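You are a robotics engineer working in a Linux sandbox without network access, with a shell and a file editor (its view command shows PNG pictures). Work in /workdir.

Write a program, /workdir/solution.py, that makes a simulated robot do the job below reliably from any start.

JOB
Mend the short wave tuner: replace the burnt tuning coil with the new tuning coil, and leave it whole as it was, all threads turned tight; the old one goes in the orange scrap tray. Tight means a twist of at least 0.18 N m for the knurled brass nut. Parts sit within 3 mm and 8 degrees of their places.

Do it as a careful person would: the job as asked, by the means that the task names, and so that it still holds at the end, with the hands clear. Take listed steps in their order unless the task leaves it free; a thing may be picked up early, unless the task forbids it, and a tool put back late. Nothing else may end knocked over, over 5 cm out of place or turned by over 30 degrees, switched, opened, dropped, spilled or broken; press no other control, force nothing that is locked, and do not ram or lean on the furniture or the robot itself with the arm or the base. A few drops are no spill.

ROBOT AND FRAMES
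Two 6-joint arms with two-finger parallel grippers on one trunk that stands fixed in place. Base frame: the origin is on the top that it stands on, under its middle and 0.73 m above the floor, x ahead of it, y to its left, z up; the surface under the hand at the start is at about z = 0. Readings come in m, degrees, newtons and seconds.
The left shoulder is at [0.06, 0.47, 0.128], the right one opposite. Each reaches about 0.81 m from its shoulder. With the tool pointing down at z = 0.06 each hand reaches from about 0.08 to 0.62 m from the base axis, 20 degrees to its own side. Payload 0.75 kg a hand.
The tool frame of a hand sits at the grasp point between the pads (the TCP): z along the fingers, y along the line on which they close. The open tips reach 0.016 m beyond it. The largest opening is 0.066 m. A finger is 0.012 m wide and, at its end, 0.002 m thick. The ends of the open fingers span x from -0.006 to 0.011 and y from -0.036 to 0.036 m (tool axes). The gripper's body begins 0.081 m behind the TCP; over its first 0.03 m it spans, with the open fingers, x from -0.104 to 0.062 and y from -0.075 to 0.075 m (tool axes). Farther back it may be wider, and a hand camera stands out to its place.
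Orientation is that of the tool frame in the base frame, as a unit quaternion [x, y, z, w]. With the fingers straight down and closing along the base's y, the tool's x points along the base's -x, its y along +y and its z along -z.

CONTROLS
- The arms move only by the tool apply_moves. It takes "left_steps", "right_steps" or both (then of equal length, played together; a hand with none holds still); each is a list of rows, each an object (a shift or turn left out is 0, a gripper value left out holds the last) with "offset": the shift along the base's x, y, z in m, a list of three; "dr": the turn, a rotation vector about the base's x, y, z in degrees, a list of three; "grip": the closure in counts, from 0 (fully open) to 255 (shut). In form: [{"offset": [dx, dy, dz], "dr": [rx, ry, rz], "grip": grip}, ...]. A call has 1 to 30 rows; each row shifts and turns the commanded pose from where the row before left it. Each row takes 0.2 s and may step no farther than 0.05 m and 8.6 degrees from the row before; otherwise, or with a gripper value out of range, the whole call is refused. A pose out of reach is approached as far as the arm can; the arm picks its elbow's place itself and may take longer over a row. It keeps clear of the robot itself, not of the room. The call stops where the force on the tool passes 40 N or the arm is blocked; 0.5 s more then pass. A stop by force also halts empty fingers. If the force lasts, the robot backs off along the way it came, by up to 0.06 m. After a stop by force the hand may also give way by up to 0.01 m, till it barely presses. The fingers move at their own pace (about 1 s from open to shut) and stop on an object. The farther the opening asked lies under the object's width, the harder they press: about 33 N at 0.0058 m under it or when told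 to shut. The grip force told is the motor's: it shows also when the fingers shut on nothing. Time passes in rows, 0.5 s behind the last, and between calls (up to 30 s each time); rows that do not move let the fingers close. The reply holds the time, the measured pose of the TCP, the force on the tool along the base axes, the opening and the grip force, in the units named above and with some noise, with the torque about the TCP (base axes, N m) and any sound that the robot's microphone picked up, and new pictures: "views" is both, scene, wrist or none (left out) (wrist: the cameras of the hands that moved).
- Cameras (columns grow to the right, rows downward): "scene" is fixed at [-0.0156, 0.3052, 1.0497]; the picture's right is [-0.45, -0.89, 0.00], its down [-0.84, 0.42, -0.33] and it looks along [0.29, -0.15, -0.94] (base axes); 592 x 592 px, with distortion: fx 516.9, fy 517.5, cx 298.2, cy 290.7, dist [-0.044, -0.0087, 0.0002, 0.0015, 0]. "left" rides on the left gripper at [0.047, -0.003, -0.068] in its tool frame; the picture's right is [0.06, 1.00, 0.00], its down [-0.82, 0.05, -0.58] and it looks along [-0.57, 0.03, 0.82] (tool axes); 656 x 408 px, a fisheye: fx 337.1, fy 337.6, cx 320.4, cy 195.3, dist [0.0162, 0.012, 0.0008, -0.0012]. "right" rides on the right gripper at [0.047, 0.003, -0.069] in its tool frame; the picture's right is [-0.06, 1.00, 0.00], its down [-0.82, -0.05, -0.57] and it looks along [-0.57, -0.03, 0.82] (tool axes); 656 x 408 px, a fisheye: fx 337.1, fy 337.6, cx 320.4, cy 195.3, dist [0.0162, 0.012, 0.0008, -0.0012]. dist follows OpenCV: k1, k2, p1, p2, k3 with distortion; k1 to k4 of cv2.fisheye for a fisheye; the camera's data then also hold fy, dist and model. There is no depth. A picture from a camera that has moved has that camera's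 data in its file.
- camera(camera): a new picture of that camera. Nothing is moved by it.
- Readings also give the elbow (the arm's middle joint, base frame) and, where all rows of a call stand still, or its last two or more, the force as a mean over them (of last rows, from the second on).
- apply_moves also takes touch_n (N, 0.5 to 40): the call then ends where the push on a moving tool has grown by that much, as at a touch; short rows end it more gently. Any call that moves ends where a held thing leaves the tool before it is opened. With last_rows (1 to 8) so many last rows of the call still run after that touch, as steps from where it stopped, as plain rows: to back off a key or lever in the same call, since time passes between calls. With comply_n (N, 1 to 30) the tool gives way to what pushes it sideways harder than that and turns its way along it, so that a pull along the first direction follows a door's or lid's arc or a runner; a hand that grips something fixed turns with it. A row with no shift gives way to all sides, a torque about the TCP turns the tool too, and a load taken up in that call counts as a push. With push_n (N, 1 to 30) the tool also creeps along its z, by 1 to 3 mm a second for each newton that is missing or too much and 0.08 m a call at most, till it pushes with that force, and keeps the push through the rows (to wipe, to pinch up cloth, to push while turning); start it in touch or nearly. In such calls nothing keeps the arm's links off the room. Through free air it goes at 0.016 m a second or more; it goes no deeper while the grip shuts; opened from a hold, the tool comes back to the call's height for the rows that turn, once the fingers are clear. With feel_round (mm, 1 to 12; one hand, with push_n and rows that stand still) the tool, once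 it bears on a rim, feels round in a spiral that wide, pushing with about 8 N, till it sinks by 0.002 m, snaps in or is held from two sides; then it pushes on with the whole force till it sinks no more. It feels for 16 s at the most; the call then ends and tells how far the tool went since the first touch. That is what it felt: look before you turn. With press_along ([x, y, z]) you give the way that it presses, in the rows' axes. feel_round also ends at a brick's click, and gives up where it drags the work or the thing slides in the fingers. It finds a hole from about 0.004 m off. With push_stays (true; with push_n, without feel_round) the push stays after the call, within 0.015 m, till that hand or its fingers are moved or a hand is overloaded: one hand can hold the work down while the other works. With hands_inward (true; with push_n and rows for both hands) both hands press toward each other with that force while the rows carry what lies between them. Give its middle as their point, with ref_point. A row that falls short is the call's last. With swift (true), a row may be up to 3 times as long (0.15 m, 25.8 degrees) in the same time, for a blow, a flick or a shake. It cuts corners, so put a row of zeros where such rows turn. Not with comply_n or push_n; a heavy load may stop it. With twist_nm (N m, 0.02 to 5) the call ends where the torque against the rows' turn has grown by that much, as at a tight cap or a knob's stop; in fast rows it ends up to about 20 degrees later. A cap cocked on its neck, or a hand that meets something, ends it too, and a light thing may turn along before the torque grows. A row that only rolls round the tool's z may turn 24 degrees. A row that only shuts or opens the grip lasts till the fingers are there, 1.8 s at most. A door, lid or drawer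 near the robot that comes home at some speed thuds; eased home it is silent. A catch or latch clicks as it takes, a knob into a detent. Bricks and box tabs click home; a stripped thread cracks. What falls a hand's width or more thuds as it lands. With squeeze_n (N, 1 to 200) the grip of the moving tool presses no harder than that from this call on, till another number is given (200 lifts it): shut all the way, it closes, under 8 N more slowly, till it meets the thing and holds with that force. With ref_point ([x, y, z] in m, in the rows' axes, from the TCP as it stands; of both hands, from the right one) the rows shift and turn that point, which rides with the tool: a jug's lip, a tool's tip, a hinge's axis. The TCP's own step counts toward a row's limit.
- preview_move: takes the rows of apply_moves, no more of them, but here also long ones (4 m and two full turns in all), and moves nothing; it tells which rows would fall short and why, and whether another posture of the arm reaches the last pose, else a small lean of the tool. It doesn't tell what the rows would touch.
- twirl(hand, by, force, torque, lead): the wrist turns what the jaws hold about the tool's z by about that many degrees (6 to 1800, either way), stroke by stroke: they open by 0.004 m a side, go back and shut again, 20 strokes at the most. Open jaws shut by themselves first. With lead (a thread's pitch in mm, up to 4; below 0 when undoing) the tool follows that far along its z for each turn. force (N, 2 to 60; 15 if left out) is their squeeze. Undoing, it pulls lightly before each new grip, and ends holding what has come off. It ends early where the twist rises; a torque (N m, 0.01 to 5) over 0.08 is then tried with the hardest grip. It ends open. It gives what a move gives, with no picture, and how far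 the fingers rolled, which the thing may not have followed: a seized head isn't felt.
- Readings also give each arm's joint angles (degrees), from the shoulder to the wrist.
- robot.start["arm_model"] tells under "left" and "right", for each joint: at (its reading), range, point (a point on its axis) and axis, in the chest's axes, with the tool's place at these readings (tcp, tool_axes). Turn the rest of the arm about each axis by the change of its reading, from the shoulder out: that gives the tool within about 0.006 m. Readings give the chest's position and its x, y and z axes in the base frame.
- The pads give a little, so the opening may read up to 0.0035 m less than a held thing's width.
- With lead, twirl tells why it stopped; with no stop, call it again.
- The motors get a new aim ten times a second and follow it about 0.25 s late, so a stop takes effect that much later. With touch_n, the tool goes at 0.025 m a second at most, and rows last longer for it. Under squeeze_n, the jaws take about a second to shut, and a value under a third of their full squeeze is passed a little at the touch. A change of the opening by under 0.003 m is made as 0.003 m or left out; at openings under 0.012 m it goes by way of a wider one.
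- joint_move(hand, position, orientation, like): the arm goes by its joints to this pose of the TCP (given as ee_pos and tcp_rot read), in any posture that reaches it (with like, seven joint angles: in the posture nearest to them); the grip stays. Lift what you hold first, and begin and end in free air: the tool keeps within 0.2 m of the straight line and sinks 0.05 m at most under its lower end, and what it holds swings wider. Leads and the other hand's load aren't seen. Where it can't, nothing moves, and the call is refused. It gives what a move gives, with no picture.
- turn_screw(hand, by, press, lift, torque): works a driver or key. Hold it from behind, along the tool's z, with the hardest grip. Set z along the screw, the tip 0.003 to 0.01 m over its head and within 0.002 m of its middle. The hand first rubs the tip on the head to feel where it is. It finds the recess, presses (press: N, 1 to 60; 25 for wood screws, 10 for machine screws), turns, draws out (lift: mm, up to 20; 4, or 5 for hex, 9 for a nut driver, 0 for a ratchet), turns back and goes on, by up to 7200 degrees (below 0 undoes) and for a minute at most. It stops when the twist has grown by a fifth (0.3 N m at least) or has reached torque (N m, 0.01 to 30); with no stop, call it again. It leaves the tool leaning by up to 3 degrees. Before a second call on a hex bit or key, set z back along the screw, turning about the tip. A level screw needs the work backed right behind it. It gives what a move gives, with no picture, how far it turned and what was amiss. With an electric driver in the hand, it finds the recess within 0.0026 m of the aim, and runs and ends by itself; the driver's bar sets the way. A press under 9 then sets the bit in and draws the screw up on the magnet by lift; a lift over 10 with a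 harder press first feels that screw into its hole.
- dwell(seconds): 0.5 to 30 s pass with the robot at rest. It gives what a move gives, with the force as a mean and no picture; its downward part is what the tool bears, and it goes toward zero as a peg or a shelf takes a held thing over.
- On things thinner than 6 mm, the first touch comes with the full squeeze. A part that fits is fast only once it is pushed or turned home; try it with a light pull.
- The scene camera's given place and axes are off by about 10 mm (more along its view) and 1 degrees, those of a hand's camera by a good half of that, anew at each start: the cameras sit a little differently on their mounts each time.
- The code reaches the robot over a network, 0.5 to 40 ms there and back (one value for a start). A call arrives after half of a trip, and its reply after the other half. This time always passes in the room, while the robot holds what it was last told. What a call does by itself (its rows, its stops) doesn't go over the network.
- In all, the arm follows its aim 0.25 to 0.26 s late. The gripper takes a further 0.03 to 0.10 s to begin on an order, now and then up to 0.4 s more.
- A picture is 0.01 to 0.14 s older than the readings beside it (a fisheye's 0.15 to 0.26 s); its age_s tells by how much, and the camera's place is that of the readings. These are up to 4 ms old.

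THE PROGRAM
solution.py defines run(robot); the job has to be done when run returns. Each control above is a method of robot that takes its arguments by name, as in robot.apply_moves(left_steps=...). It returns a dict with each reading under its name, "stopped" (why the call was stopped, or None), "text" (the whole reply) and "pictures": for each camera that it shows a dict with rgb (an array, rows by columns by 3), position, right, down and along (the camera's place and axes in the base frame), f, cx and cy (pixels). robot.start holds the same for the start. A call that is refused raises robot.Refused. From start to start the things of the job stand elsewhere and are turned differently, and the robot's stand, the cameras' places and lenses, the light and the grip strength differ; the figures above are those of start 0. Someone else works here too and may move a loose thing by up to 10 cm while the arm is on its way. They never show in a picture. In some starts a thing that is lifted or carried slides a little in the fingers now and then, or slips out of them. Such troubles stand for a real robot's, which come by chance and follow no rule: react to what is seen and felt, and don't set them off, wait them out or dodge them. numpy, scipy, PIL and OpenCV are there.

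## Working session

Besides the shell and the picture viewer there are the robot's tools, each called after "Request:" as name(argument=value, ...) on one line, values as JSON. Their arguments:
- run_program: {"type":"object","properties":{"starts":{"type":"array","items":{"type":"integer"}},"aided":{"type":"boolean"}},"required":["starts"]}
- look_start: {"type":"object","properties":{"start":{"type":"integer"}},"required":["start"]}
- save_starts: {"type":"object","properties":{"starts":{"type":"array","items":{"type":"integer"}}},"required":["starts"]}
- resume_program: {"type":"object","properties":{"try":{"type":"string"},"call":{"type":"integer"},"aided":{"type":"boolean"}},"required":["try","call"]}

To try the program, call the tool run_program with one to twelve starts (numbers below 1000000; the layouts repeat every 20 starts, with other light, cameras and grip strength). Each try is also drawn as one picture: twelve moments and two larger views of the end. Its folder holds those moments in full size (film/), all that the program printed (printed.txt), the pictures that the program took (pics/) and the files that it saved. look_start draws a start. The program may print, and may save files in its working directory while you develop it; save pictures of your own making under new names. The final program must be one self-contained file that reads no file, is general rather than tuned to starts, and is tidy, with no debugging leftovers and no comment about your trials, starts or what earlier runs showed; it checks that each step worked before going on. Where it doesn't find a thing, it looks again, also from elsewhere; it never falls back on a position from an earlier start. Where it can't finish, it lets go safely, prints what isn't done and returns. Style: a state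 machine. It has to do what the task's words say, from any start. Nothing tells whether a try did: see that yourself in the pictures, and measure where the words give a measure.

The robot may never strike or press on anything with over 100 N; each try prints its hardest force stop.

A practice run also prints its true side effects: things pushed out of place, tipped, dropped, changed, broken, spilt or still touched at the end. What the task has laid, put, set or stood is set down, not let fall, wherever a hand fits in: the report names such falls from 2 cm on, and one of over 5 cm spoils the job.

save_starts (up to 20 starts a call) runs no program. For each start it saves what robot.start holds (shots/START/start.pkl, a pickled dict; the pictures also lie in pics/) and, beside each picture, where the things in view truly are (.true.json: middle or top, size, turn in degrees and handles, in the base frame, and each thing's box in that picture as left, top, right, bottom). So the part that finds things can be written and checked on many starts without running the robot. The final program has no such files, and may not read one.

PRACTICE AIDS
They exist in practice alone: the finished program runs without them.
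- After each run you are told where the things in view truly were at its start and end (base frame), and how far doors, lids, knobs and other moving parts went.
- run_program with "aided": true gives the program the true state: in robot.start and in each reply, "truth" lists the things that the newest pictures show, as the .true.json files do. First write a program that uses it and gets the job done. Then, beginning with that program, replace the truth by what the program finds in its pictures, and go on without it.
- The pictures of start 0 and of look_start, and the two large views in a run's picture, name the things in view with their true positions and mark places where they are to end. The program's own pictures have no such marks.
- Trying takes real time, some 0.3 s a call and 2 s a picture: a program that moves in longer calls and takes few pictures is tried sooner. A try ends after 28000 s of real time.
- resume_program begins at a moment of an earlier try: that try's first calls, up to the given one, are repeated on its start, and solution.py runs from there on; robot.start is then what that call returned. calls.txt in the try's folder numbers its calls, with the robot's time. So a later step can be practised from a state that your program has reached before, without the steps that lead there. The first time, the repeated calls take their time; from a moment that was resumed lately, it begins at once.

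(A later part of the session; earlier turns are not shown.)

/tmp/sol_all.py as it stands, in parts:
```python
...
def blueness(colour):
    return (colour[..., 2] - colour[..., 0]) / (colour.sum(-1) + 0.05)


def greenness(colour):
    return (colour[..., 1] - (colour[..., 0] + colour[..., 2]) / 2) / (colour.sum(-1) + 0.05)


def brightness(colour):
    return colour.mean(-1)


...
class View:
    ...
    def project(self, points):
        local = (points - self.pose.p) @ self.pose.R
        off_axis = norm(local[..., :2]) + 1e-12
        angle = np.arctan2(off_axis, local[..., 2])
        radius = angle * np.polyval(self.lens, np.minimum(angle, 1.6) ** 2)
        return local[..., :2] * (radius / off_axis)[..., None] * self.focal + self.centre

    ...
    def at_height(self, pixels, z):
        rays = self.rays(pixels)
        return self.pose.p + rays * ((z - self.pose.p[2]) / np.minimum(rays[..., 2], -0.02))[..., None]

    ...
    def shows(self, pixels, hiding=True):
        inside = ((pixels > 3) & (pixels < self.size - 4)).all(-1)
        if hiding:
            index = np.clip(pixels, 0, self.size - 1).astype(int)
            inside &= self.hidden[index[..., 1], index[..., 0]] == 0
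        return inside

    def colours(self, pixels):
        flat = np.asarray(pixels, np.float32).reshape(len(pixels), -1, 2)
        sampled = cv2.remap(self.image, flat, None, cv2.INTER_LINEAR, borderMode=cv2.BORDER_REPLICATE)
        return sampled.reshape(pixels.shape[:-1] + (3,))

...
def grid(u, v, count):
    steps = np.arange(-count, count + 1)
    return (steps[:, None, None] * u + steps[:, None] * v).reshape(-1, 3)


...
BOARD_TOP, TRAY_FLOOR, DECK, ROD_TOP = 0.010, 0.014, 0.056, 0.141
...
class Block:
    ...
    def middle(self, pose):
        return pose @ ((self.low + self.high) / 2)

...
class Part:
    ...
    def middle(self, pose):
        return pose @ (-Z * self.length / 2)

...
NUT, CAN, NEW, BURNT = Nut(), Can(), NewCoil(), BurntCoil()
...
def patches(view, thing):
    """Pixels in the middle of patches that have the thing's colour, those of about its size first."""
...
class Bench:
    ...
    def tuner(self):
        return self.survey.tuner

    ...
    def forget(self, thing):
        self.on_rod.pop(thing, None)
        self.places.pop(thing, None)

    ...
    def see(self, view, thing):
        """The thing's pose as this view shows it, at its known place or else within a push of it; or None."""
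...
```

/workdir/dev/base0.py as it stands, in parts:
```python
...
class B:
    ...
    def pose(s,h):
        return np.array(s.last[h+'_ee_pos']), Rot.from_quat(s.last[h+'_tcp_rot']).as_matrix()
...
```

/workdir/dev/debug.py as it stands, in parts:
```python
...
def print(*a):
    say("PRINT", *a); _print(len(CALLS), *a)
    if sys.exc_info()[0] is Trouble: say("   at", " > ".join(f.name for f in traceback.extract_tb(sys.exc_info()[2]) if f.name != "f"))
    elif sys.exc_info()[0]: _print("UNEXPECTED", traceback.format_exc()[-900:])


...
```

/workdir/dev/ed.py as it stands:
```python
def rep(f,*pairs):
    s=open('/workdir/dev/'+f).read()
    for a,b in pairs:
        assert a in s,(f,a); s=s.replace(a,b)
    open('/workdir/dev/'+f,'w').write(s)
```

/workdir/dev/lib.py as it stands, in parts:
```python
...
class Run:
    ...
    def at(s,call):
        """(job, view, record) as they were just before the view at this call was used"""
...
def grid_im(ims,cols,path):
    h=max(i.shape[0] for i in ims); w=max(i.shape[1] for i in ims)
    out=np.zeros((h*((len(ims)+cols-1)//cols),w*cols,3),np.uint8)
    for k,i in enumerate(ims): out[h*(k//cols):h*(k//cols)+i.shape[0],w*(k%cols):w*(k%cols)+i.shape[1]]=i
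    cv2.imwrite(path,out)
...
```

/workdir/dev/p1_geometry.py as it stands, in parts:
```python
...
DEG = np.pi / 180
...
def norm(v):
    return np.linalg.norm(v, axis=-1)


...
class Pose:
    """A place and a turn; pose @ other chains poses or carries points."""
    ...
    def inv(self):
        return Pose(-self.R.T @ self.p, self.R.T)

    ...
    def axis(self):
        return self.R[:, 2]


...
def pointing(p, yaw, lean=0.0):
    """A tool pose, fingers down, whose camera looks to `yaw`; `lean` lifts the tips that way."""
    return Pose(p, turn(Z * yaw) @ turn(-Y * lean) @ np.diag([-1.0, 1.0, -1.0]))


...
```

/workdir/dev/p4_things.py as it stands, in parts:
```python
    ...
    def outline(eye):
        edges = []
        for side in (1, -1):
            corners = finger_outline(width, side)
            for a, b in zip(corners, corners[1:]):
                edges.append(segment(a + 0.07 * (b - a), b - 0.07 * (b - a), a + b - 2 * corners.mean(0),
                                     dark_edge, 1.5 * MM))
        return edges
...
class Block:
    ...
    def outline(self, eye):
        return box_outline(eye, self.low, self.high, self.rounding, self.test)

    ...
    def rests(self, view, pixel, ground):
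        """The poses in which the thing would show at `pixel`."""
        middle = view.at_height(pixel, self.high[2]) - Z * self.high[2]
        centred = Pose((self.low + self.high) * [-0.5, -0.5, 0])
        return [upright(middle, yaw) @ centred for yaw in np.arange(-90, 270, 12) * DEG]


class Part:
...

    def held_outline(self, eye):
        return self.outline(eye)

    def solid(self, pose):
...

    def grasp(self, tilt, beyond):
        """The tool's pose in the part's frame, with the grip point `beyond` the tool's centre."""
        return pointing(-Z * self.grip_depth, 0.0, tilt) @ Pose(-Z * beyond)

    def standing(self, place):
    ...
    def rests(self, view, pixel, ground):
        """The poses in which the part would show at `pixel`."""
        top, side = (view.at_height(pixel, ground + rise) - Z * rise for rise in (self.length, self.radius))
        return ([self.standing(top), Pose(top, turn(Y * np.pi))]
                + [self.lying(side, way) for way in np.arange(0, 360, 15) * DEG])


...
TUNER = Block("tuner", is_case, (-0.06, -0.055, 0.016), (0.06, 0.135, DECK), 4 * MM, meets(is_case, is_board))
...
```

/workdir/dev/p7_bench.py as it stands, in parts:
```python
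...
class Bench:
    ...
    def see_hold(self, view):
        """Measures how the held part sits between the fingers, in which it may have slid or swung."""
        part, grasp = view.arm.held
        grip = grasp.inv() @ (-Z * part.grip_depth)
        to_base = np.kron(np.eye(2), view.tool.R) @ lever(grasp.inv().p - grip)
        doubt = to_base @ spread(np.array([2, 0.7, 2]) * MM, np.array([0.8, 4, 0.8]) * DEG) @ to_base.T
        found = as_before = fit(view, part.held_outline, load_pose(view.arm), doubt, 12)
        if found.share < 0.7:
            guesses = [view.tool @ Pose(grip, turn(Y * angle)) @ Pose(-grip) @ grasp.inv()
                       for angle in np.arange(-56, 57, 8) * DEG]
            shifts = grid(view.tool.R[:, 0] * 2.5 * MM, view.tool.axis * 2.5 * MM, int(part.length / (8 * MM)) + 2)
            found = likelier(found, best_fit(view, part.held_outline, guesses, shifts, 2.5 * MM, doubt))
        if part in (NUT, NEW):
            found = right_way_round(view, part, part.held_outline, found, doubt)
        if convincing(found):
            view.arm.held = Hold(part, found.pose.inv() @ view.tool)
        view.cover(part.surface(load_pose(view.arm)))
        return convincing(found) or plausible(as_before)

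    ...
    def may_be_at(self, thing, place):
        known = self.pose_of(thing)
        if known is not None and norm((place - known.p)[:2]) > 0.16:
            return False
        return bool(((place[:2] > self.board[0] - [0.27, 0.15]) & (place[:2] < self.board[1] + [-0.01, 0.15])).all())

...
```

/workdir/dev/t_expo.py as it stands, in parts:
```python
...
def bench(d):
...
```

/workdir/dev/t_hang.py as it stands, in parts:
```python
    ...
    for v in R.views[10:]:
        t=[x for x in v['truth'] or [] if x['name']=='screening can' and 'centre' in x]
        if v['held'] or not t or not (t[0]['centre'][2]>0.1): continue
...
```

```bash
cd /workdir; cat dev/p3_vision.py
```

```text
# ---------------------------------------------------------------- pictures

BOARD_COLOUR = np.array([0.49, 0.645, 0.765], np.float32)
SWELLING = 0.4  # pixels
# A finger's outline from its far edge over the tip to its near edge; y counts from the pad.
FINGER = np.array([[-18.5, 4.74, -30], [-1.28, -0.14, 16.43], [8.83, 0.14, 17.11], [15.65, 18.3, -20]]) * MM

# Points on a thing's outline, the outline's direction, the way out of the thing, and a
# test of the colours inside and outside.
Edges = namedtuple("Edges", "points along outward test")
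Fit = namedtuple("Fit", "pose information found share")
NO_FIT = Fit(None, None, 0, 0.0)


def camera_pose(picture):
    axes = np.transpose([picture["right"], picture["down"], picture["along"]])
    return Pose(picture["position"], Rotation.from_matrix(axes).as_matrix())


def blueness(colour):
    return (colour[..., 2] - colour[..., 0]) / (colour.sum(-1) + 0.05)


def greenness(colour):
    return (colour[..., 1] - (colour[..., 0] + colour[..., 2]) / 2) / (colour.sum(-1) + 0.05)


def brightness(colour):
    return colour.mean(-1)


def finger_outline(width, side):
    return (FINGER + Y * width / 2) * [1, side, 1]


class View:
    """A hand camera's picture, balanced by the board's blue, and the camera's pose."""

    def __init__(self, picture, arm, gain=None):
        self.arm, self.q, self.width = arm, arm.q, arm.width
        self.focal = np.array([picture["f"], picture["fy"]])
        self.centre = np.array([picture["cx"], picture["cy"]])
        self.lens = np.r_[np.array(picture["dist"])[3::-1], 1]
        image = picture["rgb"].astype(np.float32) / 255
        self.size = np.array(image.shape[1::-1])
        self.gain = self.balance(image, gain)
        self.image = image * self.gain
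        self.covered = np.zeros(image.shape[:2], np.uint8)
        self.place()

    @staticmethod
    def balance(image, before):
        colours = cv2.blur(image, (5, 5))[::3, ::3].reshape(-1, 3)
        blue = blueness(colours)
        least = max(0.05, 0.6 * np.percentile(blue, 95))
        board = colours[(blue > least) & (brightness(colours) > 0.25)]
        if before is not None and len(board) < 0.06 * len(colours):
            return before
        return BOARD_COLOUR / np.median(board, 0) if len(board) else np.ones(3, np.float32)

    def place(self):
        """Takes the camera's pose, and what the fingers hide, from the arm's calibration."""
        self.tool = self.arm.true_chain(self.q)[0]
        self.pose = self.tool @ self.arm.mount
        self.hidden = self.covered.copy()
        for side in (1, -1):
            far, tip, near, back = self.tool @ finger_outline(self.width, side)
            shares = np.linspace(0, 1, 12)[:, None]
            far_edge, near_edge = tip + (far - tip) * 1.8 * shares[::-1], near + (back - near) * 1.75 * shares
            rim = self.project(np.vstack([far_edge, near_edge]))
            outer = 2 * self.size[0] * np.sign(rim[-1, 0] - rim[12, 0])
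            rim = np.vstack([rim, rim[-1] + [outer, 0], rim[-1] + [outer, 2000], rim[0] + [0, 2000]])
            cv2.fillPoly(self.hidden, [rim.round().astype(np.int32)], 1)
        self.hidden = cv2.dilate(self.hidden, np.ones((7, 7), np.uint8))

    def cover(self, points):
        """Counts what lies behind the hull of these points as hidden."""
        cv2.fillConvexPoly(self.covered, cv2.convexHull(self.project(points).round().astype(np.int32)), 1)
        self.place()

    def uncover(self):
        self.covered[:] = 0
        self.place()

    def project(self, points):
        local = (points - self.pose.p) @ self.pose.R
        off_axis = norm(local[..., :2]) + 1e-12
        angle = np.arctan2(off_axis, local[..., 2])
        radius = angle * np.polyval(self.lens, np.minimum(angle, 1.6) ** 2)
        return local[..., :2] * (radius / off_axis)[..., None] * self.focal + self.centre

    def rays(self, pixels):
        flat = (pixels - self.centre) / self.focal
        radius = angle = norm(flat) + 1e-12
        for _ in range(6):
            angle = radius / np.polyval(self.lens, angle ** 2)
        local = np.concatenate([flat * (np.sin(angle) / radius)[..., None], np.cos(angle)[..., None]], -1)
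        return local @ self.pose.R.T

    def at_height(self, pixels, z):
        rays = self.rays(pixels)
        return self.pose.p + rays * ((z - self.pose.p[2]) / np.minimum(rays[..., 2], -0.02))[..., None]

    def reach(self, point, doubt):
        """How many pixels a search has to cover for a thing at `point` with this covariance."""
        return max(7.0, 1.5 * np.sqrt(np.trace(doubt[:3, :3])) * self.focal[0] / norm(point - self.pose.p))

    def shows(self, pixels, hiding=True):
        inside = ((pixels > 3) & (pixels < self.size - 4)).all(-1)
        if hiding:
            index = np.clip(pixels, 0, self.size - 1).astype(int)
            inside &= self.hidden[index[..., 1], index[..., 0]] == 0
        return inside

    def colours(self, pixels):
        flat = np.asarray(pixels, np.float32).reshape(len(pixels), -1, 2)
        sampled = cv2.remap(self.image, flat, None, cv2.INTER_LINEAR, borderMode=cv2.BORDER_REPLICATE)
        return sampled.reshape(pixels.shape[:-1] + (3,))

    def crossings(self, pixels, normals, reach, test):
        """Offsets along the normals at which edges pass `test`; infinite where there is none."""
        offsets = np.arange(-reach - 3, reach + 3.01, 0.5)
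        lines = pixels[:, None] + offsets[:, None] * normals[:, None]
        aside = 1.2 * (normals[:, ::-1] * [1, -1])[:, None]
        colours = (self.colours(lines - aside) + self.colours(lines) + self.colours(lines + aside)) / 3
        slope = norm(gaussian_filter1d(colours, 1.5, axis=1, order=1))
        before, after = np.roll(slope, 1, 1), np.roll(slope, -1, 1)
        peaks = (slope >= before) & (slope > after) & (slope > 0.008) & (np.abs(offsets) <= reach)
        peaks &= slope > 0.6 * cv2.dilate(slope, np.ones((1, 11), np.uint8))
        peaks &= test(np.roll(colours, 5, 1), np.roll(colours, -5, 1))
        finer = 0.25 * (before - after) / np.minimum(before - 2 * slope + after, -1e-9)
        return np.where(peaks, offsets + finer, np.inf)


def measure(view, outline, pose, reach):
    """For each outline point in sight: how a move or a swelling shifts it, and the edges near it.

    Where an edge runs along the line of sight, its points crowd in the picture and are thinned out.
    """
    rows, offsets = [np.zeros((0, 7))], [np.zeros((0, int(4 * reach) + 13))]
    for edges in outline(pose.inv() @ view.pose.p):
        points = pose @ edges.points
        pixels = view.project(points)
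        spacing = np.minimum(1, 2.5 * norm(cross(edges.along @ pose.R.T, unit(points - view.pose.p))))
        seen = view.shows(pixels) & (np.diff(np.cumsum(np.r_[0.5, spacing]) // 1) > 0)
        if not seen.any():
            continue
        points, pixels = points[seen], pixels[seen]
        slopes = np.stack([view.project(points + 1e-5 * e) - pixels for e in np.eye(3)], -1) / 1e-5
        along, outward = (np.einsum("nij,nj->ni", slopes, v[seen] @ pose.R.T) for v in (edges.along, edges.outward))
        normals = unit(along[:, ::-1] * [1, -1])
        normals *= np.sign((normals * outward).sum(1))[:, None]
        pull = np.einsum("ni,nij->nj", normals, slopes)
        rows.append(np.c_[pull, cross(points - pose.p, pull), np.ones(len(pull))])
        offsets.append(view.crossings(pixels, normals, reach, edges.test))
    return np.vstack(rows), np.vstack(offsets)


def fit(view, outline, guess, doubt, reach):
    """The pose near `guess` (covariance `doubt`) at which an outline lies on the picture's edges.

    Blur and glare make things look a little larger or smaller; that swelling is fitted too.
    """
    pose, swelling, prior = guess, 0.0, block_diag(np.linalg.inv(doubt), SWELLING ** -2)
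    for reach in [r for r in (48, 32, 20, 12, 7, 4) if r <= reach] + [3, 3]:
        rows, offsets = measure(view, outline, pose, reach)
        change, noise = np.r_[np.zeros(6), swelling], max(0.6, reach / 6)
        for scale in np.geomspace(reach * 0.7, max(0.8, reach / 5), 6):
            misses = offsets - (rows @ change)[:, None]
            misses = np.clip(misses[np.arange(len(rows)), np.abs(misses).argmin(1)], -1e3, 1e3)
            weights = 1 / (1 + (misses / scale) ** 2) ** 2 / noise ** 2
            information = rows.T @ (rows * weights[:, None])
            from_guess = np.r_[pose.change_from(guess), 0] + change
            change += np.linalg.solve(information + prior, rows.T @ (weights * misses) - prior @ from_guess)
        pose, swelling = pose.moved(change[:6]), change[6]
    found = int((np.abs(misses) < 1.2).sum())
    lost = np.outer(information[6, :6], information[6, :6]) / (information + prior)[6, 6]
    return Fit(pose, information[:6, :6] - lost, found, found / max(len(rows), 1))


def match(view, outline, pose, shifts, depth):
    """Scores each shift of a thing from `pose` by the colours `depth` inside and outside its outline."""
    passed, shown = np.zeros(len(shifts)), np.full(len(shifts), 10)
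    for edges in outline(pose.inv() @ view.pose.p):
        if len(edges.points):
            points = pose @ edges.points[::2]
            along, outward = edges.along[::2] @ pose.R.T, edges.outward[::2] @ pose.R.T
            across = unit(cross(along, points - view.pose.p))
            across *= depth * np.sign((across * outward).sum(1))[:, None]
            inside, outside = (view.project(points + side * across + shifts[:, None]) for side in (-1, 1))
            seen = view.shows(inside) & view.shows(outside)
            passed += (seen & edges.test(view.colours(inside), view.colours(outside))).sum(1)
            shown += seen.sum(1)
    return passed / shown


def merit(found):
    return found.found * found.share


def best_fit(view, outline, guesses, shifts, depth, doubt, possible=bool):
    """The best possible fit from the most promising of the guesses, each tried at all shifts."""
    scores = [match(view, outline, guess, shifts, depth) for guess in guesses]
    ranked = sorted(zip(scores, guesses), key=lambda pair: -pair[0].max())
    starts = islice(filter(possible, (guess + shifts[score.argmax()] for score, guess in ranked)), 4)
    fits = [fit(view, outline, start, doubt, view.reach(start.p, spread(depth, 0))) for start in starts]
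    return max((found for found in fits if possible(found.pose)), key=merit, default=NO_FIT)


def grid(u, v, count):
    steps = np.arange(-count, count + 1)
    return (steps[:, None, None] * u + steps[:, None] * v).reshape(-1, 3)


def segment(a, b, outward, test, step=4 * MM):
    count = max(2, int(norm(b - a) / step))
    points = a + (np.arange(count)[:, None] + 0.5) / count * (b - a)
    return Edges(points, np.tile(unit(b - a), (count, 1)), np.tile(outward, (count, 1)), test)


def ring(radius, z, test, count=48):
    angles = np.arange(count) * 2 * np.pi / count
    outward = np.stack([np.cos(angles), np.sin(angles), 0 * angles], 1)
    return Edges(radius * outward + Z * z, cross(Z, outward), outward, test)


def only(edges, keep):
    return Edges(edges.points[keep], edges.along[keep], edges.outward[keep], edges.test)


def half_ring(eye, radius, z, test, near, count=48):
    """The half of a cylinder's rim that faces the eye, or the other half."""
    edges = ring(radius, z, test, count)
    facing = (unit(eye[:2] - edges.points[:, :2]) * edges.outward[:, :2]).sum(1)
    return only(edges, facing > 0.12 if near else facing < -0.12)


def flanks(eye, radius, low, high, test, step=2 * MM):
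    """The two straight sides of a cylinder round the z axis."""
    if norm(eye[:2]) < 1.05 * radius:
        return []
    aside = np.arccos(radius / norm(eye[:2]))
    outwards = [level(heading(eye) + side * aside) for side in (1, -1)]
    return [segment(radius * o + Z * low, radius * o + Z * high, o, test, step) for o in outwards]


def seam(eye, radius, z, outward, test):
    """The visible half of a circle on a cylinder's side."""
    edges = half_ring(eye, radius, z, test, True)
    return edges._replace(outward=np.tile(outward, (len(edges.points), 1)))


def cylinder_outline(eye, radius, low, high, test, step=2 * MM):
    """The silhouette of a cylinder round the z axis: its top end, its bottom end and its sides."""
    rims = [half_ring(eye, radius, z, test, False) if (eye[2] - z) * way > 0 else seam(eye, radius, z, way * Z, test)
            for z, way in ((high, 1), (low, -1))]
    return rims + flanks(eye, radius, low, high, test, step)


def box_outline(eye, low, high, rounding, test):
    """The silhouette of a box with rounded edges."""
    low, high, edges = low + rounding, high - rounding, []
    for k, s, t in product(range(3), (-1, 1), (-1, 1)):
        i, j = (k + 1) % 3, (k + 2) % 3
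        a = low.copy()
        a[i], a[j] = (high if s > 0 else low)[i], (high if t > 0 else low)[j]
        sight = eye - a
        if (sight[i] * s > rounding) != (sight[j] * t > rounding):
            along = np.eye(3)[k]
            outward = unit(cross(along, sight))
            outward *= np.sign(outward[i] * s + outward[j] * t)
            a += rounding * outward
            edges.append(segment(a, a + along * (high - low), outward, test))
    return edges
```

```bash
cd /workdir/dev; export PYTHONPATH=.:$PYTHONPATH; cat ../runs/042_start219/printed.txt | tail -30; cat > t_inv.py <<'E'
"""views of a run that show the can upside down: does see() find it with the can forgotten?"""
from lib import *
import time
ims=[]
for run in sys.argv[1:]:
    R=Run(run); n=ok=0; t0=time.time()
    for v in R.views[10:]:
        t=[x for x in v['truth'] or [] if x['name']=='screening can' and 'centre' in x]
        if v['held'] or not t or t[0]['tilt']<150: continue
        job,view,v=R.at(v['call']); b=job.bench; b.board=np.array([[0.2,b.tuner.p[1]-0.4],[0.53,b.tuner.p[1]+0.48]])
        if not view.shows(view.project(np.array(t[0]['centre']))): continue
        b.forget(CAN); p=b.see(view,CAN); n+=1
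        e=None if p is None else (CAN.middle(p)-t[0]['centre'])*1e3
        good=p is not None and norm(e)<12 and abs(np.arccos(p.axis[2])/DEG-t[0]['tilt'])<5; ok+=good
        print(run,v['call'],'tilt',t[0]['tilt'],'dist',round(norm(view.pose.p-t[0]['centre']),2),good,e,p and round(np.arccos(p.axis[2])/DEG))
        im=np.clip(view.image[:,:,::-1]*255,0,255).astype(np.uint8).copy()
        for px in patches(view,CAN): cv2.circle(im,tuple(int(x) for x in px),4,(0,0,255),-1)
        ims.append(im[::-1,::-1])
    print(run,ok,'of',n,round(time.time()-t0),'s')
if ims: grid_im(ims[:9],3,'/tmp/inv.png')
E
python3 t_inv.py 042_start219
```

```text
157 MISCHIEF [-0.8 15.   0. ]
158 Trouble in taking off the can: mischief
189 MISCHIEF [ 2.1 13.8  0. ]
190 Trouble in taking off the can: mischief
214 MISCHIEF [10.4 12.1  0. ]
215 Trouble in taking off the can: mischief
239 MISCHIEF [-2.   6.7  0. ]
240 Trouble in taking off the can: mischief
264 MISCHIEF [ 8.5 20.3  0. ]
265 Trouble in taking off the can: mischief
289 MISCHIEF [24.2 12.   0. ]
290 Trouble in taking off the can: mischief
326 Trouble in getting the hands free and finding what is lost: the left hand did not get where it had to go
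362 Trouble in getting the hands free and finding what is lost: the left hand did not get where it had to go
383 Trouble in taking off the can: no hand can take the can where it is
387 Trouble in taking off the can: no hand can take the can where it is
391 Trouble in taking off the can: no hand can take the can where it is
395 Trouble in taking off the can: no hand can take the can where it is
422 Trouble in taking off the can: no hand can take the can where it is
426 Trouble in taking off the can: no hand can take the can where it is
430 Trouble in taking off the can: no hand can take the can where it is
434 Trouble in taking off the can: no hand can take the can where it is
438 Trouble in taking off the can: no hand can take the can where it is
442 Trouble in taking off the can: no hand can take the can where it is
469 Trouble in taking off the can: no hand can take the can where it is
473 Trouble in taking off the can: no hand can take the can where it is
477 Trouble in taking off the can: no hand can take the can where it is
478 Not done: taking off the can, and the steps after it.
042_start219 294 tilt 180 dist 0.23 False None None
042_start219 297 tilt 180 dist 0.27 False None None
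042_start219 300 tilt 180 dist 0.38 False None None
042_start219 307 tilt 180 dist 0.35 False None None
042_start219 310 tilt 180 dist 0.32 False None None
042_start219 314 tilt 180 dist 0.44 False None None
042_start219 318 tilt 180 dist 0.41 False None None
042_start219 330 tilt 180 dist 0.23 False None None
042_start219 333 tilt 180 dist 0.27 False None None
042_start219 336 tilt 180 dist 0.38 False None None
042_start219 343 tilt 180 dist 0.35 False None None
042_start219 346 tilt 180 dist 0.32 False None None
042_start219 350 tilt 180 dist 0.44 False None None
042_start219 354 tilt 180 dist 0.41 False None None
042_start219 366 tilt 180 dist 0.23 False None None
042_start219 369 tilt 180 dist 0.27 False None None
042_start219 372 tilt 180 dist 0.38 False None None
042_start219 379 tilt 180 dist 0.35 True [ 2.03 -0.81  0.65] 179
042_start219 383 tilt 180 dist 0.2 True [5.69 1.97 0.36] 179
042_start219 387 tilt 180 dist 0.2 False None None
042_start219 391 tilt 180 dist 0.2 True [5.06 2.01 0.54] 179
042_start219 395 tilt 180 dist 0.2 False None None
042_start219 399 tilt 180 dist 0.3 False None None
042_start219 403 tilt 180 dist 0.3 False None None
042_start219 406 tilt 180 dist 0.26 False None None
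042_start219 413 tilt 180 dist 0.35 False [52.45 35.94 -6.76] 92
042_start219 419 tilt 180 dist 0.28 False [-54.18 269.96  -9.33] 89
042_start219 422 tilt 180 dist 0.2 True [2.75 1.84 0.56] 179
042_start219 426 tilt 180 dist 0.2 True [-0.51 -3.98  0.84] 178
042_start219 430 tilt 180 dist 0.2 True [3.39 1.2  0.15] 180
042_start219 434 tilt 180 dist 0.2 True [2.73 1.69 0.57] 179
042_start219 438 tilt 180 dist 0.2 True [2.81 1.6  0.48] 179
042_start219 442 tilt 180 dist 0.2 True [ 0.33 -2.53  0.3 ] 179
042_start219 446 tilt 180 dist 0.3 False None None
042_start219 450 tilt 180 dist 0.3 False None None
042_start219 453 tilt 180 dist 0.26 False None None
042_start219 460 tilt 180 dist 0.35 False [54.78 36.81 -7.73] 89
042_start219 463 tilt 180 dist 0.26 False None None
042_start219 466 tilt 180 dist 0.28 False [-55.44 270.12  -9.56] 89
042_start219 469 tilt 180 dist 0.2 True [-0.74 -1.09  0.12] 180
042_start219 473 tilt 180 dist 0.2 True [-1.51 -2.57  0.46] 179
042_start219 477 tilt 180 dist 0.2 True [-1.06 -1.4   1.23] 177
042_start219 12 of 42 87 s
```

View /tmp/inv.png

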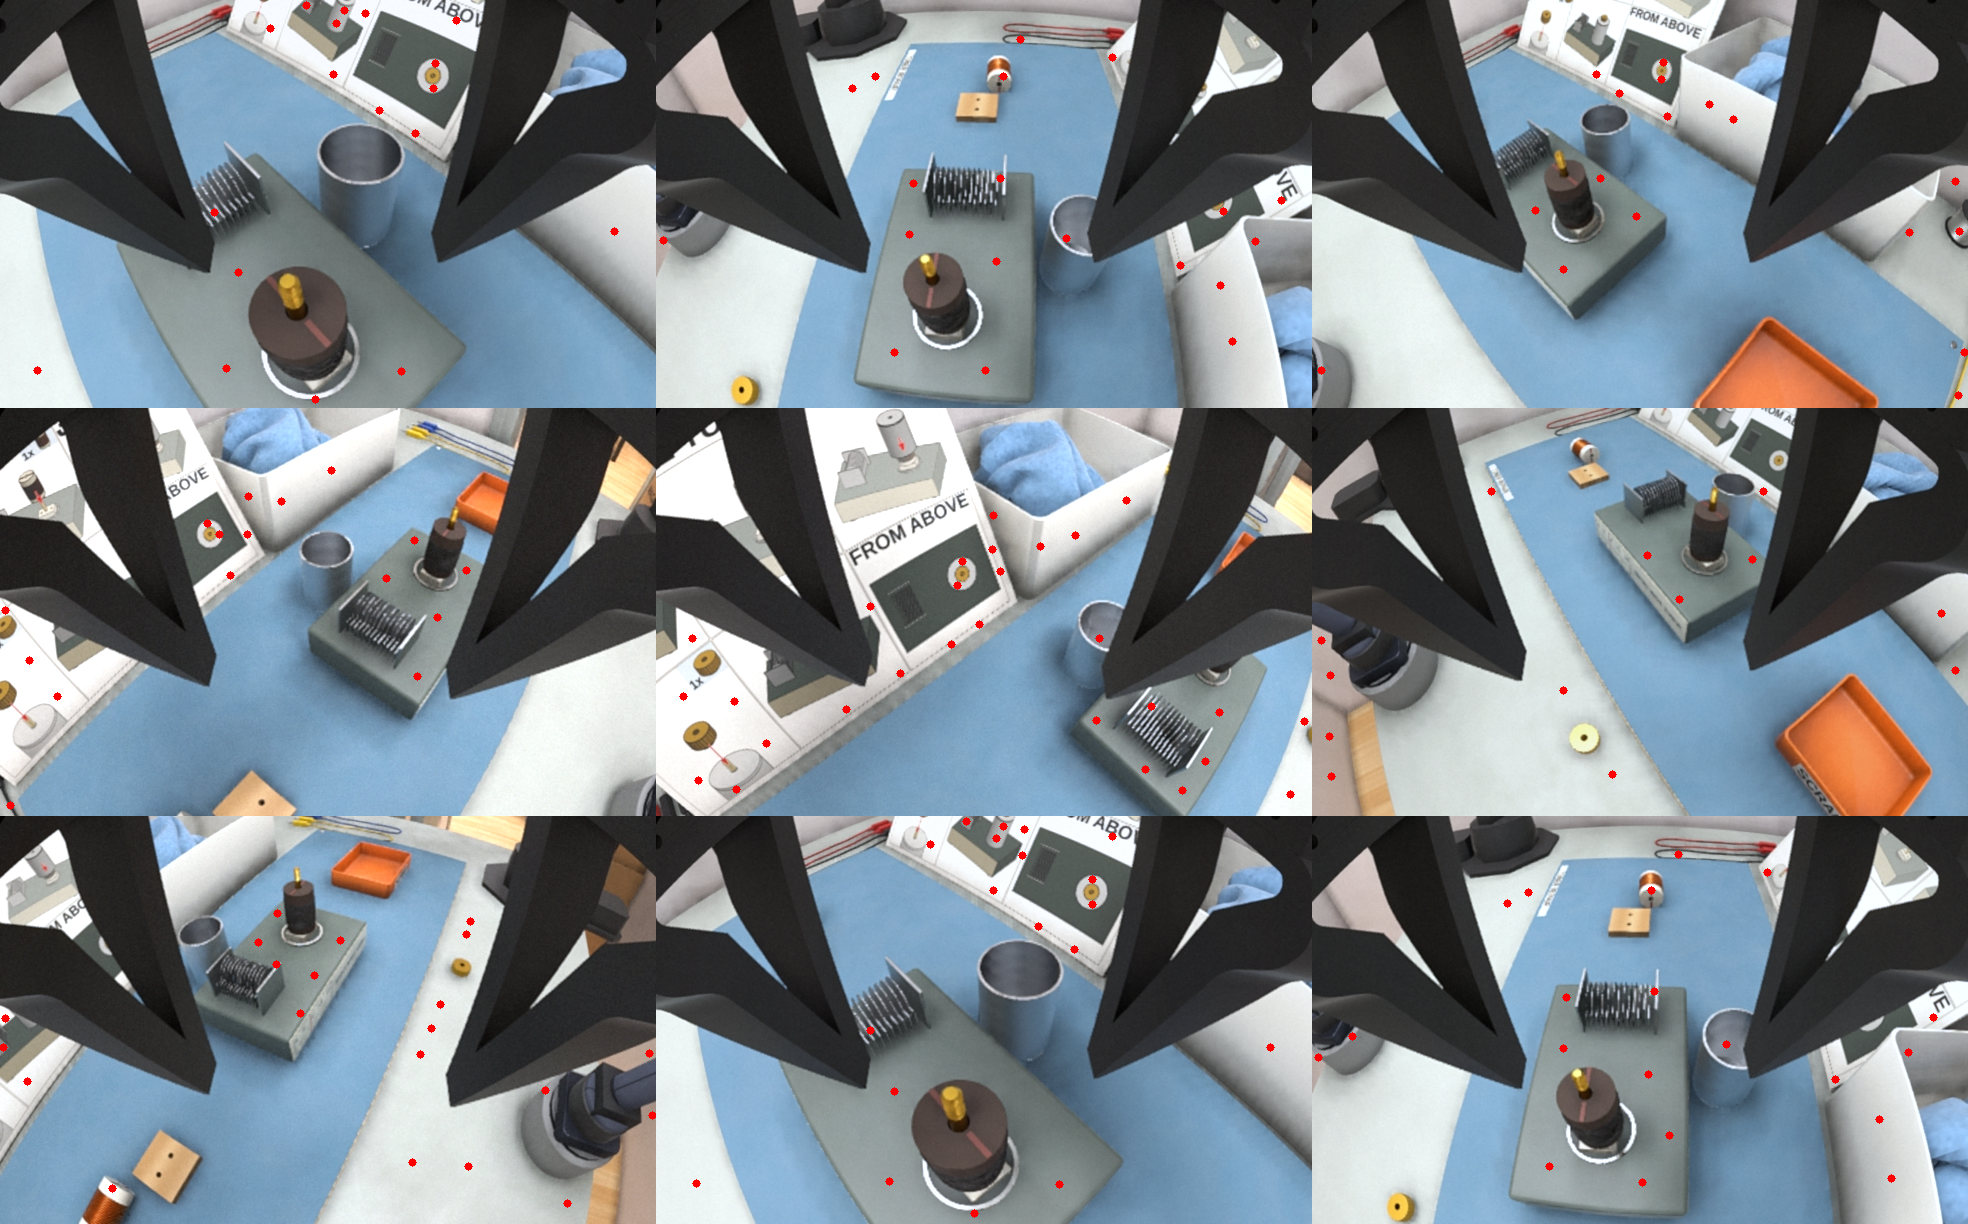

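```bash
cd /workdir/dev; export PYTHONPATH=.:$PYTHONPATH; cat > /tmp/t_m.py <<'E'
from lib import *
R=Run('042_start219')
for v in R.views[10:]:
    t=[x for x in v['truth'] or [] if x['name']=='screening can' and 'centre' in x]
    if v['held'] or not t or t[0]['tilt']<150 or v['call']>420: continue
    job,view,v=R.at(v['call'])
    c=np.array(t[0]['centre'])+Z*0.036
    if not view.shows(view.project(c)): continue
    pts=c+grid(X*0.003,Y*0.003,6); pts=pts[norm(pts-c)<0.018]
    px=view.project(pts); col=view.colours(px[view.shows(px)])
    print(v['call'],'bright',np.percentile(brightness(col),[5,50,95]),'blue',np.percentile(blueness(col),[5,50,95])*100,'green',np.percentile(greenness(col),[5,50,95])*100)
    d=job.bench.tuner@(np.array([0.04,0,DECK])+grid(X*0.002,Y*0.006,4)); px=view.project(d); col=view.colours(px[view.shows(px)]) if view.shows(px).any() else None
    if col is not None: print('    deck',np.percentile(brightness(col),[5,50,95]),'blue',np.percentile(blueness(col),[5,50,95])*100,'green',np.percentile(greenness(col),[5,50,95])*100)
E
python3 /tmp/t_m.py; cat t_false.py; grep -n "colour\b" p*.py | grep -v "def is_\|return (" | head -30
```

```text
294 bright [0.27 0.4  0.44] blue [3.69 4.29 5.03] green [-0.94 -0.55 -0.18]
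    deck [0.37 0.45 0.49] blue [-0.72  2.24  2.62] green [0.75 1.6  1.97]
297 bright [0.45 0.49 0.55] blue [3.45 4.09 5.65] green [-0.68 -0.36 -0.09]
    deck [0.47 0.53 0.56] blue [2.02 2.35 2.77] green [1.13 1.4  1.68]
300 bright [0.24 0.33 0.38] blue [3.47 4.35 5.07] green [-0.85 -0.5  -0.1 ]
    deck [0.43 0.5  0.53] blue [2.05 2.28 2.62] green [1.63 2.11 2.34]
307 bright [0.33 0.43 0.5 ] blue [2.99 3.63 4.35] green [-1.03 -0.59 -0.13]
    deck [0.48 0.54 0.56] blue [0.76 1.32 1.8 ] green [1.38 1.69 2.15]
310 bright [0.48 0.52 0.56] blue [2.91 3.58 5.07] green [-0.93 -0.57 -0.32]
314 bright [0.26 0.28 0.33] blue [2.68 4.24 5.02] green [-0.98 -0.34  0.17]
    deck [0.15 0.48 0.51] blue [-0.69  2.62  3.11] green [-0.61  2.2   2.59]
318 bright [0.25 0.35 0.39] blue [3.08 3.78 4.49] green [-1.06 -0.44  0.09]
    deck [0.45 0.52 0.54] blue [1.06 1.76 2.25] green [1.35 1.91 2.38]
330 bright [0.3  0.36 0.42] blue [3.77 4.34 4.89] green [-0.94 -0.52 -0.14]
    deck [0.3  0.44 0.49] blue [-4.08  2.22  2.55] green [-0.98  1.62  1.99]
333 bright [0.44 0.51 0.56] blue [3.64 4.33 5.64] green [-0.61 -0.39 -0.15]
    deck [0.48 0.53 0.57] blue [2.11 2.44 2.77] green [1.13 1.39 1.69]
336 bright [0.25 0.35 0.41] blue [3.64 4.37 5.39] green [-0.77 -0.42 -0.03]
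    deck [0.42 0.5  0.52] blue [1.82 2.34 2.67] green [1.58 2.   2.4 ]
343 bright [0.33 0.43 0.48] blue [2.93 3.58 4.33] green [-1.12 -0.57 -0.13]
    deck [0.5  0.54 0.57] blue [0.84 1.29 1.72] green [1.31 1.62 1.99]
346 bright [0.48 0.51 0.55] blue [2.87 3.67 5.35] green [-0.83 -0.54 -0.17]
350 bright [0.25 0.27 0.29] blue [3.32 3.99 4.86] green [-0.98 -0.48  0.12]
    deck [0.13 0.47 0.51] blue [-1.14  2.67  3.07] green [-0.73  2.23  2.73]
354 bright [0.27 0.35 0.39] blue [2.84 3.9  4.63] green [-0.96 -0.46  0.06]
    deck [0.43 0.52 0.54] blue [1.16 1.73 2.19] green [1.43 1.94 2.42]
366 bright [0.29 0.39 0.45] blue [3.7  4.25 4.95] green [-0.96 -0.56 -0.19]
    deck [0.41 0.45 0.49] blue [0.75 2.14 2.51] green [0.86 1.56 1.9 ]
369 bright [0.43 0.48 0.52] blue [3.35 4.09 5.52] green [-0.65 -0.41 -0.1 ]
    deck [0.49 0.55 0.58] blue [1.98 2.34 2.64] green [1.06 1.39 1.7 ]
372 bright [0.26 0.33 0.4 ] blue [3.34 4.33 4.93] green [-0.88 -0.45  0.01]
    deck [0.43 0.5  0.53] blue [1.87 2.28 2.61] green [1.64 1.98 2.36]
379 bright [0.31 0.45 0.53] blue [3.07 3.68 4.25] green [-0.91 -0.54 -0.09]
    deck [0.49 0.55 0.57] blue [0.82 1.34 1.81] green [1.35 1.63 2.01]
383 bright [0.35 0.4  0.47] blue [3.57 4.37 5.35] green [-0.89 -0.48 -0.26]
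    deck [0.54 0.55 0.55] blue [2.12 2.19 2.25] green [1.23 1.26 1.28]
387 bright [0.36 0.42 0.46] blue [3.75 4.34 5.4 ] green [-0.92 -0.57 -0.16]
    deck [0.58 0.58 0.58] blue [2.23 2.23 2.23] green [1.15 1.15 1.15]
391 bright [0.38 0.44 0.48] blue [3.66 4.24 5.01] green [-0.85 -0.51 -0.2 ]
    deck [0.55 0.55 0.55] blue [1.71 1.71 1.71] green [1.33 1.33 1.33]
395 bright [0.38 0.44 0.48] blue [3.42 4.21 5.08] green [-0.85 -0.51 -0.09]
    deck [0.56 0.56 0.56] blue [1.61 1.61 1.61] green [1.25 1.25 1.25]
399 bright [0.35 0.43 0.46] blue [3.43 4.06 4.95] green [-0.79 -0.47 -0.2 ]
    deck [0.29 0.43 0.45] blue [-6.62  2.04  2.6 ] green [-1.6   1.63  2.06]
403 bright [0.27 0.45 0.48] blue [2.88 4.27 5.05] green [-0.75 -0.36  0.1 ]
    deck [0.16 0.48 0.52] blue [-4.62  2.06  2.52] green [-0.38  1.9   2.29]
409 bright [0.3  0.35 0.41] blue [3.38 4.88 6.55] green [-0.77 -0.34  0.1 ]
    deck [0.42 0.48 0.49] blue [1.13 1.57 2.11] green [1.29 1.72 2.19]
413 bright [0.33 0.48 0.7 ] blue [ 3.41  4.1  13.99] green [-0.84 -0.39  0.86]
    deck [0.31 0.5  0.54] blue [-7.06  2.05  2.49] green [-1.39  1.85  2.28]
419 bright [0.21 0.28 0.32] blue [1.67 2.69 3.76] green [-0.72 -0.18  0.28]
    deck [0.11 0.16 0.45] blue [-9.72 -0.82  2.63] green [-1.92 -0.35  2.48]
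"""t_false.py parts STEP : forget a part and search the view; count false and missed sightings against the truth"""
from t_show import *
import lib,multiprocessing as mp,time
cv2.setNumThreads(1)
TRUE={NUT:"knurled brass nut",CAN:"screening can",NEW:"new tuning coil",BURNT:"burnt tuning coil"}
parts=[PARTS[n] for n in sys.argv[1].split(',')]; step=int(sys.argv[2])
RUNS=sys.argv[3:] or "023_start12 023_start15 024_start13 024_start17 025_start14 025_start19 022_start4 022_start7".split()
def work(run):
    r=Run(run); out=[]
    for k,rec in enumerate(r.views):
        if rec['held'] or rec['call']<20 or (rec['call']>720 and run!='029_start44') or k%step: continue
        for part in parts:
            job,v,_=r.at(rec['call']); b=job.bench; b.survey.covariance*=0.02
            b.board=np.array([[b.tuner.p[0]-.145,b.tuner.p[1]-.42],[.535,b.tuner.p[1]+.48]])
            if (part in (BURNT,CAN) and NUT in b.on_rod) or (part in (NEW,BURNT) and CAN in b.on_rod and part in b.on_rod): continue
            t=[x for x in rec['truth'] or [] if x['name']==TRUE[part] and 'centre' in x]
            b.forget(part)
            F=[]; pl=lib.plausible; lib.plausible=lambda f:(F.append(f),pl(f))[1]
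            p=b.see(v,part); lib.plausible=pl
            inview=False; kind='-'
            if t:
                mid=np.array(t[0]['centre']); kind='stand' if t[0]['tilt']<30 else 'lie' if t[0]['tilt']<150 else 'inv'
                inview=bool(v.shows(v.project(mid+part.radius*np.vstack([np.eye(3),-np.eye(3)]))).all() and 0.12<norm(mid-v.pose.p)<0.35)
            res='none' if p is None else 'ok' if t and norm(part.middle(p)-mid)<0.022 else 'FALSE'
            if res=='ok' and abs(np.arccos(np.clip(p.axis[2],-1,1))/DEG-t[0]['tilt'])>25: res='turned'
            out.append((part.name,kind if inview else 'out',res,f"{run}:{rec['call']}",F[-1].found,round(F[-1].share,2)))
    return out
t0=time.time()
with mp.Pool(2) as P: res=sum(P.map(work,RUNS,1),[])
stat={}
for x in res: stat.setdefault(x[:3],[]).append(x[3:])
for k,s in sorted(stat.items()):
    bad=k[2] in('FALSE','turned') or (k[2]=='none' and k[1]!='out')
    print(k,len(s),' '.join(f"{a}({f}/{h})" for a,f,h in s[:9]) if bad else np.percentile([x[2] for x in s],[0,10,50]) if k[2]=='ok' else '')
print(round(time.time()-t0),'s')
p3_vision.py:20:def blueness(colour):
p3_vision.py:24:def greenness(colour):
p3_vision.py:28:def brightness(colour):
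p3_vision.py:29:    return colour.mean(-1)
p4_things.py:10:    return blueness(colour) > 0.1
p4_things.py:49:def ends(colour):
p4_things.py:50:    """The test for an edge at which a colour ends."""
p4_things.py:51:    return lambda inside, outside: colour(inside) & ~colour(outside)
p4_things.py:54:def meets(colour, other):
p4_things.py:55:    return lambda inside, outside: colour(inside) & other(outside)
p4_things.py:138:    def __init__(self, name, colour, low, high, rounding, test):
p4_things.py:139:        self.name, self.colour, self.rounding, self.test = name, colour, rounding, test
p4_things.py:212:    name, colour = "nut", staticmethod(is_brass)
p4_things.py:224:        """A knurled head on a narrower collar.  From the side, its faces mirror the board and lose their colour."""
p4_things.py:237:    name, colour = "can", staticmethod(is_pale)
p4_things.py:261:    name, colour = "new coil", staticmethod(is_orange)
p4_things.py:273:    name, colour = "burnt coil", staticmethod(is_burnt)
p4_things.py:309:    """Pixels in the middle of patches that have the thing's colour, those of about its size first."""
p4_things.py:310:    mask = thing.colour(cv2.blur(view.image, (3, 3))).astype(np.uint8)
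```

```bash
cd /workdir/dev; export PYTHONPATH=.:$PYTHONPATH; grep -n "patches\|\.colour\b" p*.py debug.py; cat p5_survey.py | sed -n 60,105p
```

```text
p4_things.py:139:        self.name, self.colour, self.rounding, self.test = name, colour, rounding, test
p4_things.py:308:def patches(view, thing):
p4_things.py:309:    """Pixels in the middle of patches that have the thing's colour, those of about its size first."""
p4_things.py:310:    mask = thing.colour(cv2.blur(view.image, (3, 3))).astype(np.uint8)
p5_survey.py:93:        guesses = [guess for pixel in patches(view, TUNER)[:3] for guess in TUNER.rests(view, pixel, 0.0)]
p7_bench.py:248:        pixels = [pixel for pixel in patches(view, thing) if self.may_be_at(thing, view.at_height(pixel, 0.04))]
        return True

    def see_fingers(self, view):
        """Measures where the camera sits on its hand, if both fingers show clearly."""
        x, y, z = view.tool.R.T * 2 * MM
        view.hidden[:] = 0
        found = best_fit(view, fingers(view.width), [view.tool + z * k for k in range(-12, 13, 2)], grid(x, y, 9),
                         2 * MM, spread(6 * MM, 0.5 * DEG))
        if found.share > 0.7 and self.note(view, found, of_fingers=True):
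            self.known_mounts.add(view.arm)
        view.place()

    def doubt(self, view, point):
        """Covariance of the tuner's pose, at `point`, as this view's camera would see it."""
        rows = self.slopes(view, point)
        rows[:, -3:] = lever(point - self.tuner.p) @ rows[:, -3:]
        return rows @ self.covariance @ rows.T

    def drift(self, view):
        """Allows for the readings' errors changing a little with the posture."""
        drifting = self.own(view.arm)[:9]
        travel = min(norm(view.q - self.last_posture[view.arm]), 2.0)
        self.covariance[drifting, drifting] += travel * (0.03 * ERROR_SIZES[:9]) ** 2
        self.last_posture[view.arm] = view.q

    def see_tuner(self, view, outline):
        """Fits the tuner's outline near its known place and takes in the result."""
        doubt = 4 * self.doubt(view, self.tuner.p) + spread(1 * MM, 0.4 * DEG)
        found = fit(view, outline, self.tuner, doubt, view.reach(self.tuner.p + Z * DECK, doubt))
        return found.found >= 25 and found.share > 0.45 and self.note(view, found)

    def find_tuner(self, view, outline):
        """Searches the whole view for the tuner and takes it to stand where it shows."""
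        guesses = [guess for pixel in patches(view, TUNER)[:3] for guess in TUNER.rests(view, pixel, 0.0)]
        if self.knows_tuner:
            guesses = [guess for guess in guesses if guess.R[:, 0] @ self.tuner.R[:, 0] > 0.3]
        if not guesses:
            return False
        found = search(view, TUNER, outline, guesses, 4 * self.doubt(view, guesses[0].p) + TUNER.doubt)
        if found.found < 70 or found.share < 0.5:
            return False
        self.tuner, self.knows_tuner = upright(found.pose.p * [1, 1, 0], heading(found.pose.R[:, 0])), True
        self.loosen(0.05, 20 * DEG)
        return self.note(view, found)
```

```bash
cd /workdir/dev; export PYTHONPATH=.:$PYTHONPATH; python3 - <<'E'
from ed import rep
rep('p4_things.py',
('''def ends(colour):
''','''def is_hollow(colour):
    """The inside of the can, which is less green than the tuner's case."""
    return (np.abs(blueness(colour) - 0.04) < 0.03) & (greenness(colour) < 0.005) & (brightness(colour) > 0.18)


def ends(colour):
'''),
("self.name, self.colour, self.rounding, self.test = name, colour, rounding, test","self.name, self.colours, self.rounding, self.test = name, [colour], rounding, test"),
('name, colour = "nut", staticmethod(is_brass)','name, colours = "nut", [is_brass]'),
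('name, colour = "can", staticmethod(is_pale)','name, colours = "can", [is_pale, is_hollow]'),
('name, colour = "new coil", staticmethod(is_orange)','name, colours = "new coil", [is_orange]'),
('name, colour = "burnt coil", staticmethod(is_burnt)','name, colours = "burnt coil", [is_burnt]'),
('''def patches(view, thing):
    """Pixels in the middle of patches that have the thing's colour, those of about its size first."""
    mask = thing.colour(cv2.blur''','''def patches(view, thing, colour):
    """Pixels in the middle of patches that have the colour, those of about the thing's size first."""
    mask = colour(cv2.blur'''),
('''    def grasp(self, tilt, beyond):
        """The tool's pose in the part's frame, with the grip point `beyond` the tool's centre."""
        return pointing(-Z * self.grip_depth, 0.0, tilt) @ Pose(-Z * beyond)
''','''    def grip_point(self, tool):
        """Where on its axis the part is gripped by a tool that is turned like this in the part's frame."""
        return -Z * self.grip_depth

    def grasp(self, tilt, beyond):
        """The tool's pose in the part's frame, with the grip point `beyond` the tool's centre."""
        tool = pointing(np.zeros(3), 0.0, tilt)
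        return (tool + self.grip_point(tool)) @ Pose(-Z * beyond)
'''),
('''    def held_outline(self, eye):
        return self.outline(eye, mirror_edge)
''','''    def grip_point(self, tool):
        from_the_mouth = tool.axis[2] > 0.5
        return -Z * (self.height - self.grip_depth if from_the_mouth else self.grip_depth)

    def held_outline(self, eye):
        return self.outline(eye, mirror_edge)
'''))
rep('p5_survey.py',("        guesses = [guess for pixel in patches(view, TUNER)[:3] for guess in TUNER.rests(view, pixel, 0.0)]","        guesses = [guess for pixel in patches(view, TUNER, is_case)[:3] for guess in TUNER.rests(view, pixel, 0.0)]"))
rep('p7_bench.py',
("grip = grasp.inv() @ (-Z * part.grip_depth)","grip = grasp.inv() @ part.grip_point(grasp)"),
('''        pixels = [pixel for pixel in patches(view, thing) if self.may_be_at(thing, view.at_height(pixel, 0.04))]
        for pixel in pixels[:12]:
''','''        pixels = []
        for colour, most in zip(thing.colours, (12, 4)):
            pixels += [pixel for pixel in patches(view, thing, colour)
                       if self.may_be_at(thing, view.at_height(pixel, 0.04))][:most]
        for pixel in pixels:
'''))
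rep('t_inv.py',("patches(view,CAN)","patches(view,CAN,is_hollow)"))
E
grep -n "def pointing" -A8 p1_geometry.py; python3 t_inv.py 042_start219
```

```text
107:def pointing(p, yaw, lean=0.0):
108-    """A tool pose, fingers down, whose camera looks to `yaw`; `lean` lifts the tips that way."""
109-    return Pose(p, turn(Z * yaw) @ turn(-Y * lean) @ np.diag([-1.0, 1.0, -1.0]))
110-
111-
112-def lever(arm):
113-    """How a small shift and turn about one point read at another point, `arm` away."""
114-    matrix = np.eye(6)
115-    matrix[:3, 3:] = cross(np.eye(3), arm).T
042_start219 294 tilt 180 dist 0.23 True [ 3.98 -0.28  0.39] 179
042_start219 297 tilt 180 dist 0.27 False None None
042_start219 300 tilt 180 dist 0.38 True [ 3.34 -0.58  1.  ] 178
042_start219 307 tilt 180 dist 0.35 False [ 2.53 -1.37  0.71] 2
042_start219 310 tilt 180 dist 0.32 False None None
042_start219 314 tilt 180 dist 0.44 False None None
042_start219 318 tilt 180 dist 0.41 True [-2.09  2.67  2.21] 177
042_start219 330 tilt 180 dist 0.23 True [7.44 3.06 0.08] 180
042_start219 333 tilt 180 dist 0.27 False None None
042_start219 336 tilt 180 dist 0.38 True [ 3.14 -1.03  0.97] 178
042_start219 343 tilt 180 dist 0.35 True [ 2.84 -2.27  1.18] 177
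042_start219 346 tilt 180 dist 0.32 False None None
042_start219 350 tilt 180 dist 0.44 False None None
042_start219 354 tilt 180 dist 0.41 False None None
042_start219 366 tilt 180 dist 0.23 True [ 3.8  -0.37  0.38] 179
042_start219 369 tilt 180 dist 0.27 False None None
042_start219 372 tilt 180 dist 0.38 True [6.58 4.85 0.32] 179
042_start219 379 tilt 180 dist 0.35 True [ 2.03 -0.81  0.65] 179
042_start219 383 tilt 180 dist 0.2 True [5.69 1.97 0.36] 179
042_start219 387 tilt 180 dist 0.2 True [5.23 2.17 0.44] 179
042_start219 391 tilt 180 dist 0.2 True [5.06 2.01 0.54] 179
042_start219 395 tilt 180 dist 0.2 True [5.13 2.28 0.47] 179
042_start219 399 tilt 180 dist 0.3 True [7.22 2.65 0.17] 180
042_start219 403 tilt 180 dist 0.3 True [6.09 5.85 0.51] 179
042_start219 406 tilt 180 dist 0.26 False None None
042_start219 413 tilt 180 dist 0.35 False [52.44 36.94 -7.68] 92
042_start219 419 tilt 180 dist 0.28 False [-54.18 269.96  -9.33] 89
042_start219 422 tilt 180 dist 0.2 True [2.75 1.84 0.56] 179
042_start219 426 tilt 180 dist 0.2 True [3.01 1.05 0.44] 179
042_start219 430 tilt 180 dist 0.2 True [2.96 1.31 0.4 ] 179
042_start219 434 tilt 180 dist 0.2 True [2.73 1.69 0.57] 179
042_start219 438 tilt 180 dist 0.2 True [2.81 1.6  0.48] 179
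042_start219 442 tilt 180 dist 0.2 True [2.69 1.46 0.56] 179
042_start219 446 tilt 180 dist 0.3 True [ 1.65 -0.8   0.79] 178
042_start219 450 tilt 180 dist 0.3 False [11.56  4.47  1.99] 175
042_start219 453 tilt 180 dist 0.26 False None None
042_start219 460 tilt 180 dist 0.35 False [53.39 36.29 -6.2 ] 91
042_start219 463 tilt 180 dist 0.26 False None None
042_start219 466 tilt 180 dist 0.28 False [-55.44 270.12  -9.56] 89
042_start219 469 tilt 180 dist 0.2 True [1.   1.66 0.61] 179
042_start219 473 tilt 180 dist 0.2 True [-1.51 -2.57  0.46] 179
042_start219 477 tilt 180 dist 0.2 True [-1.06 -1.4   1.23] 177
042_start219 25 of 42 105 s
```

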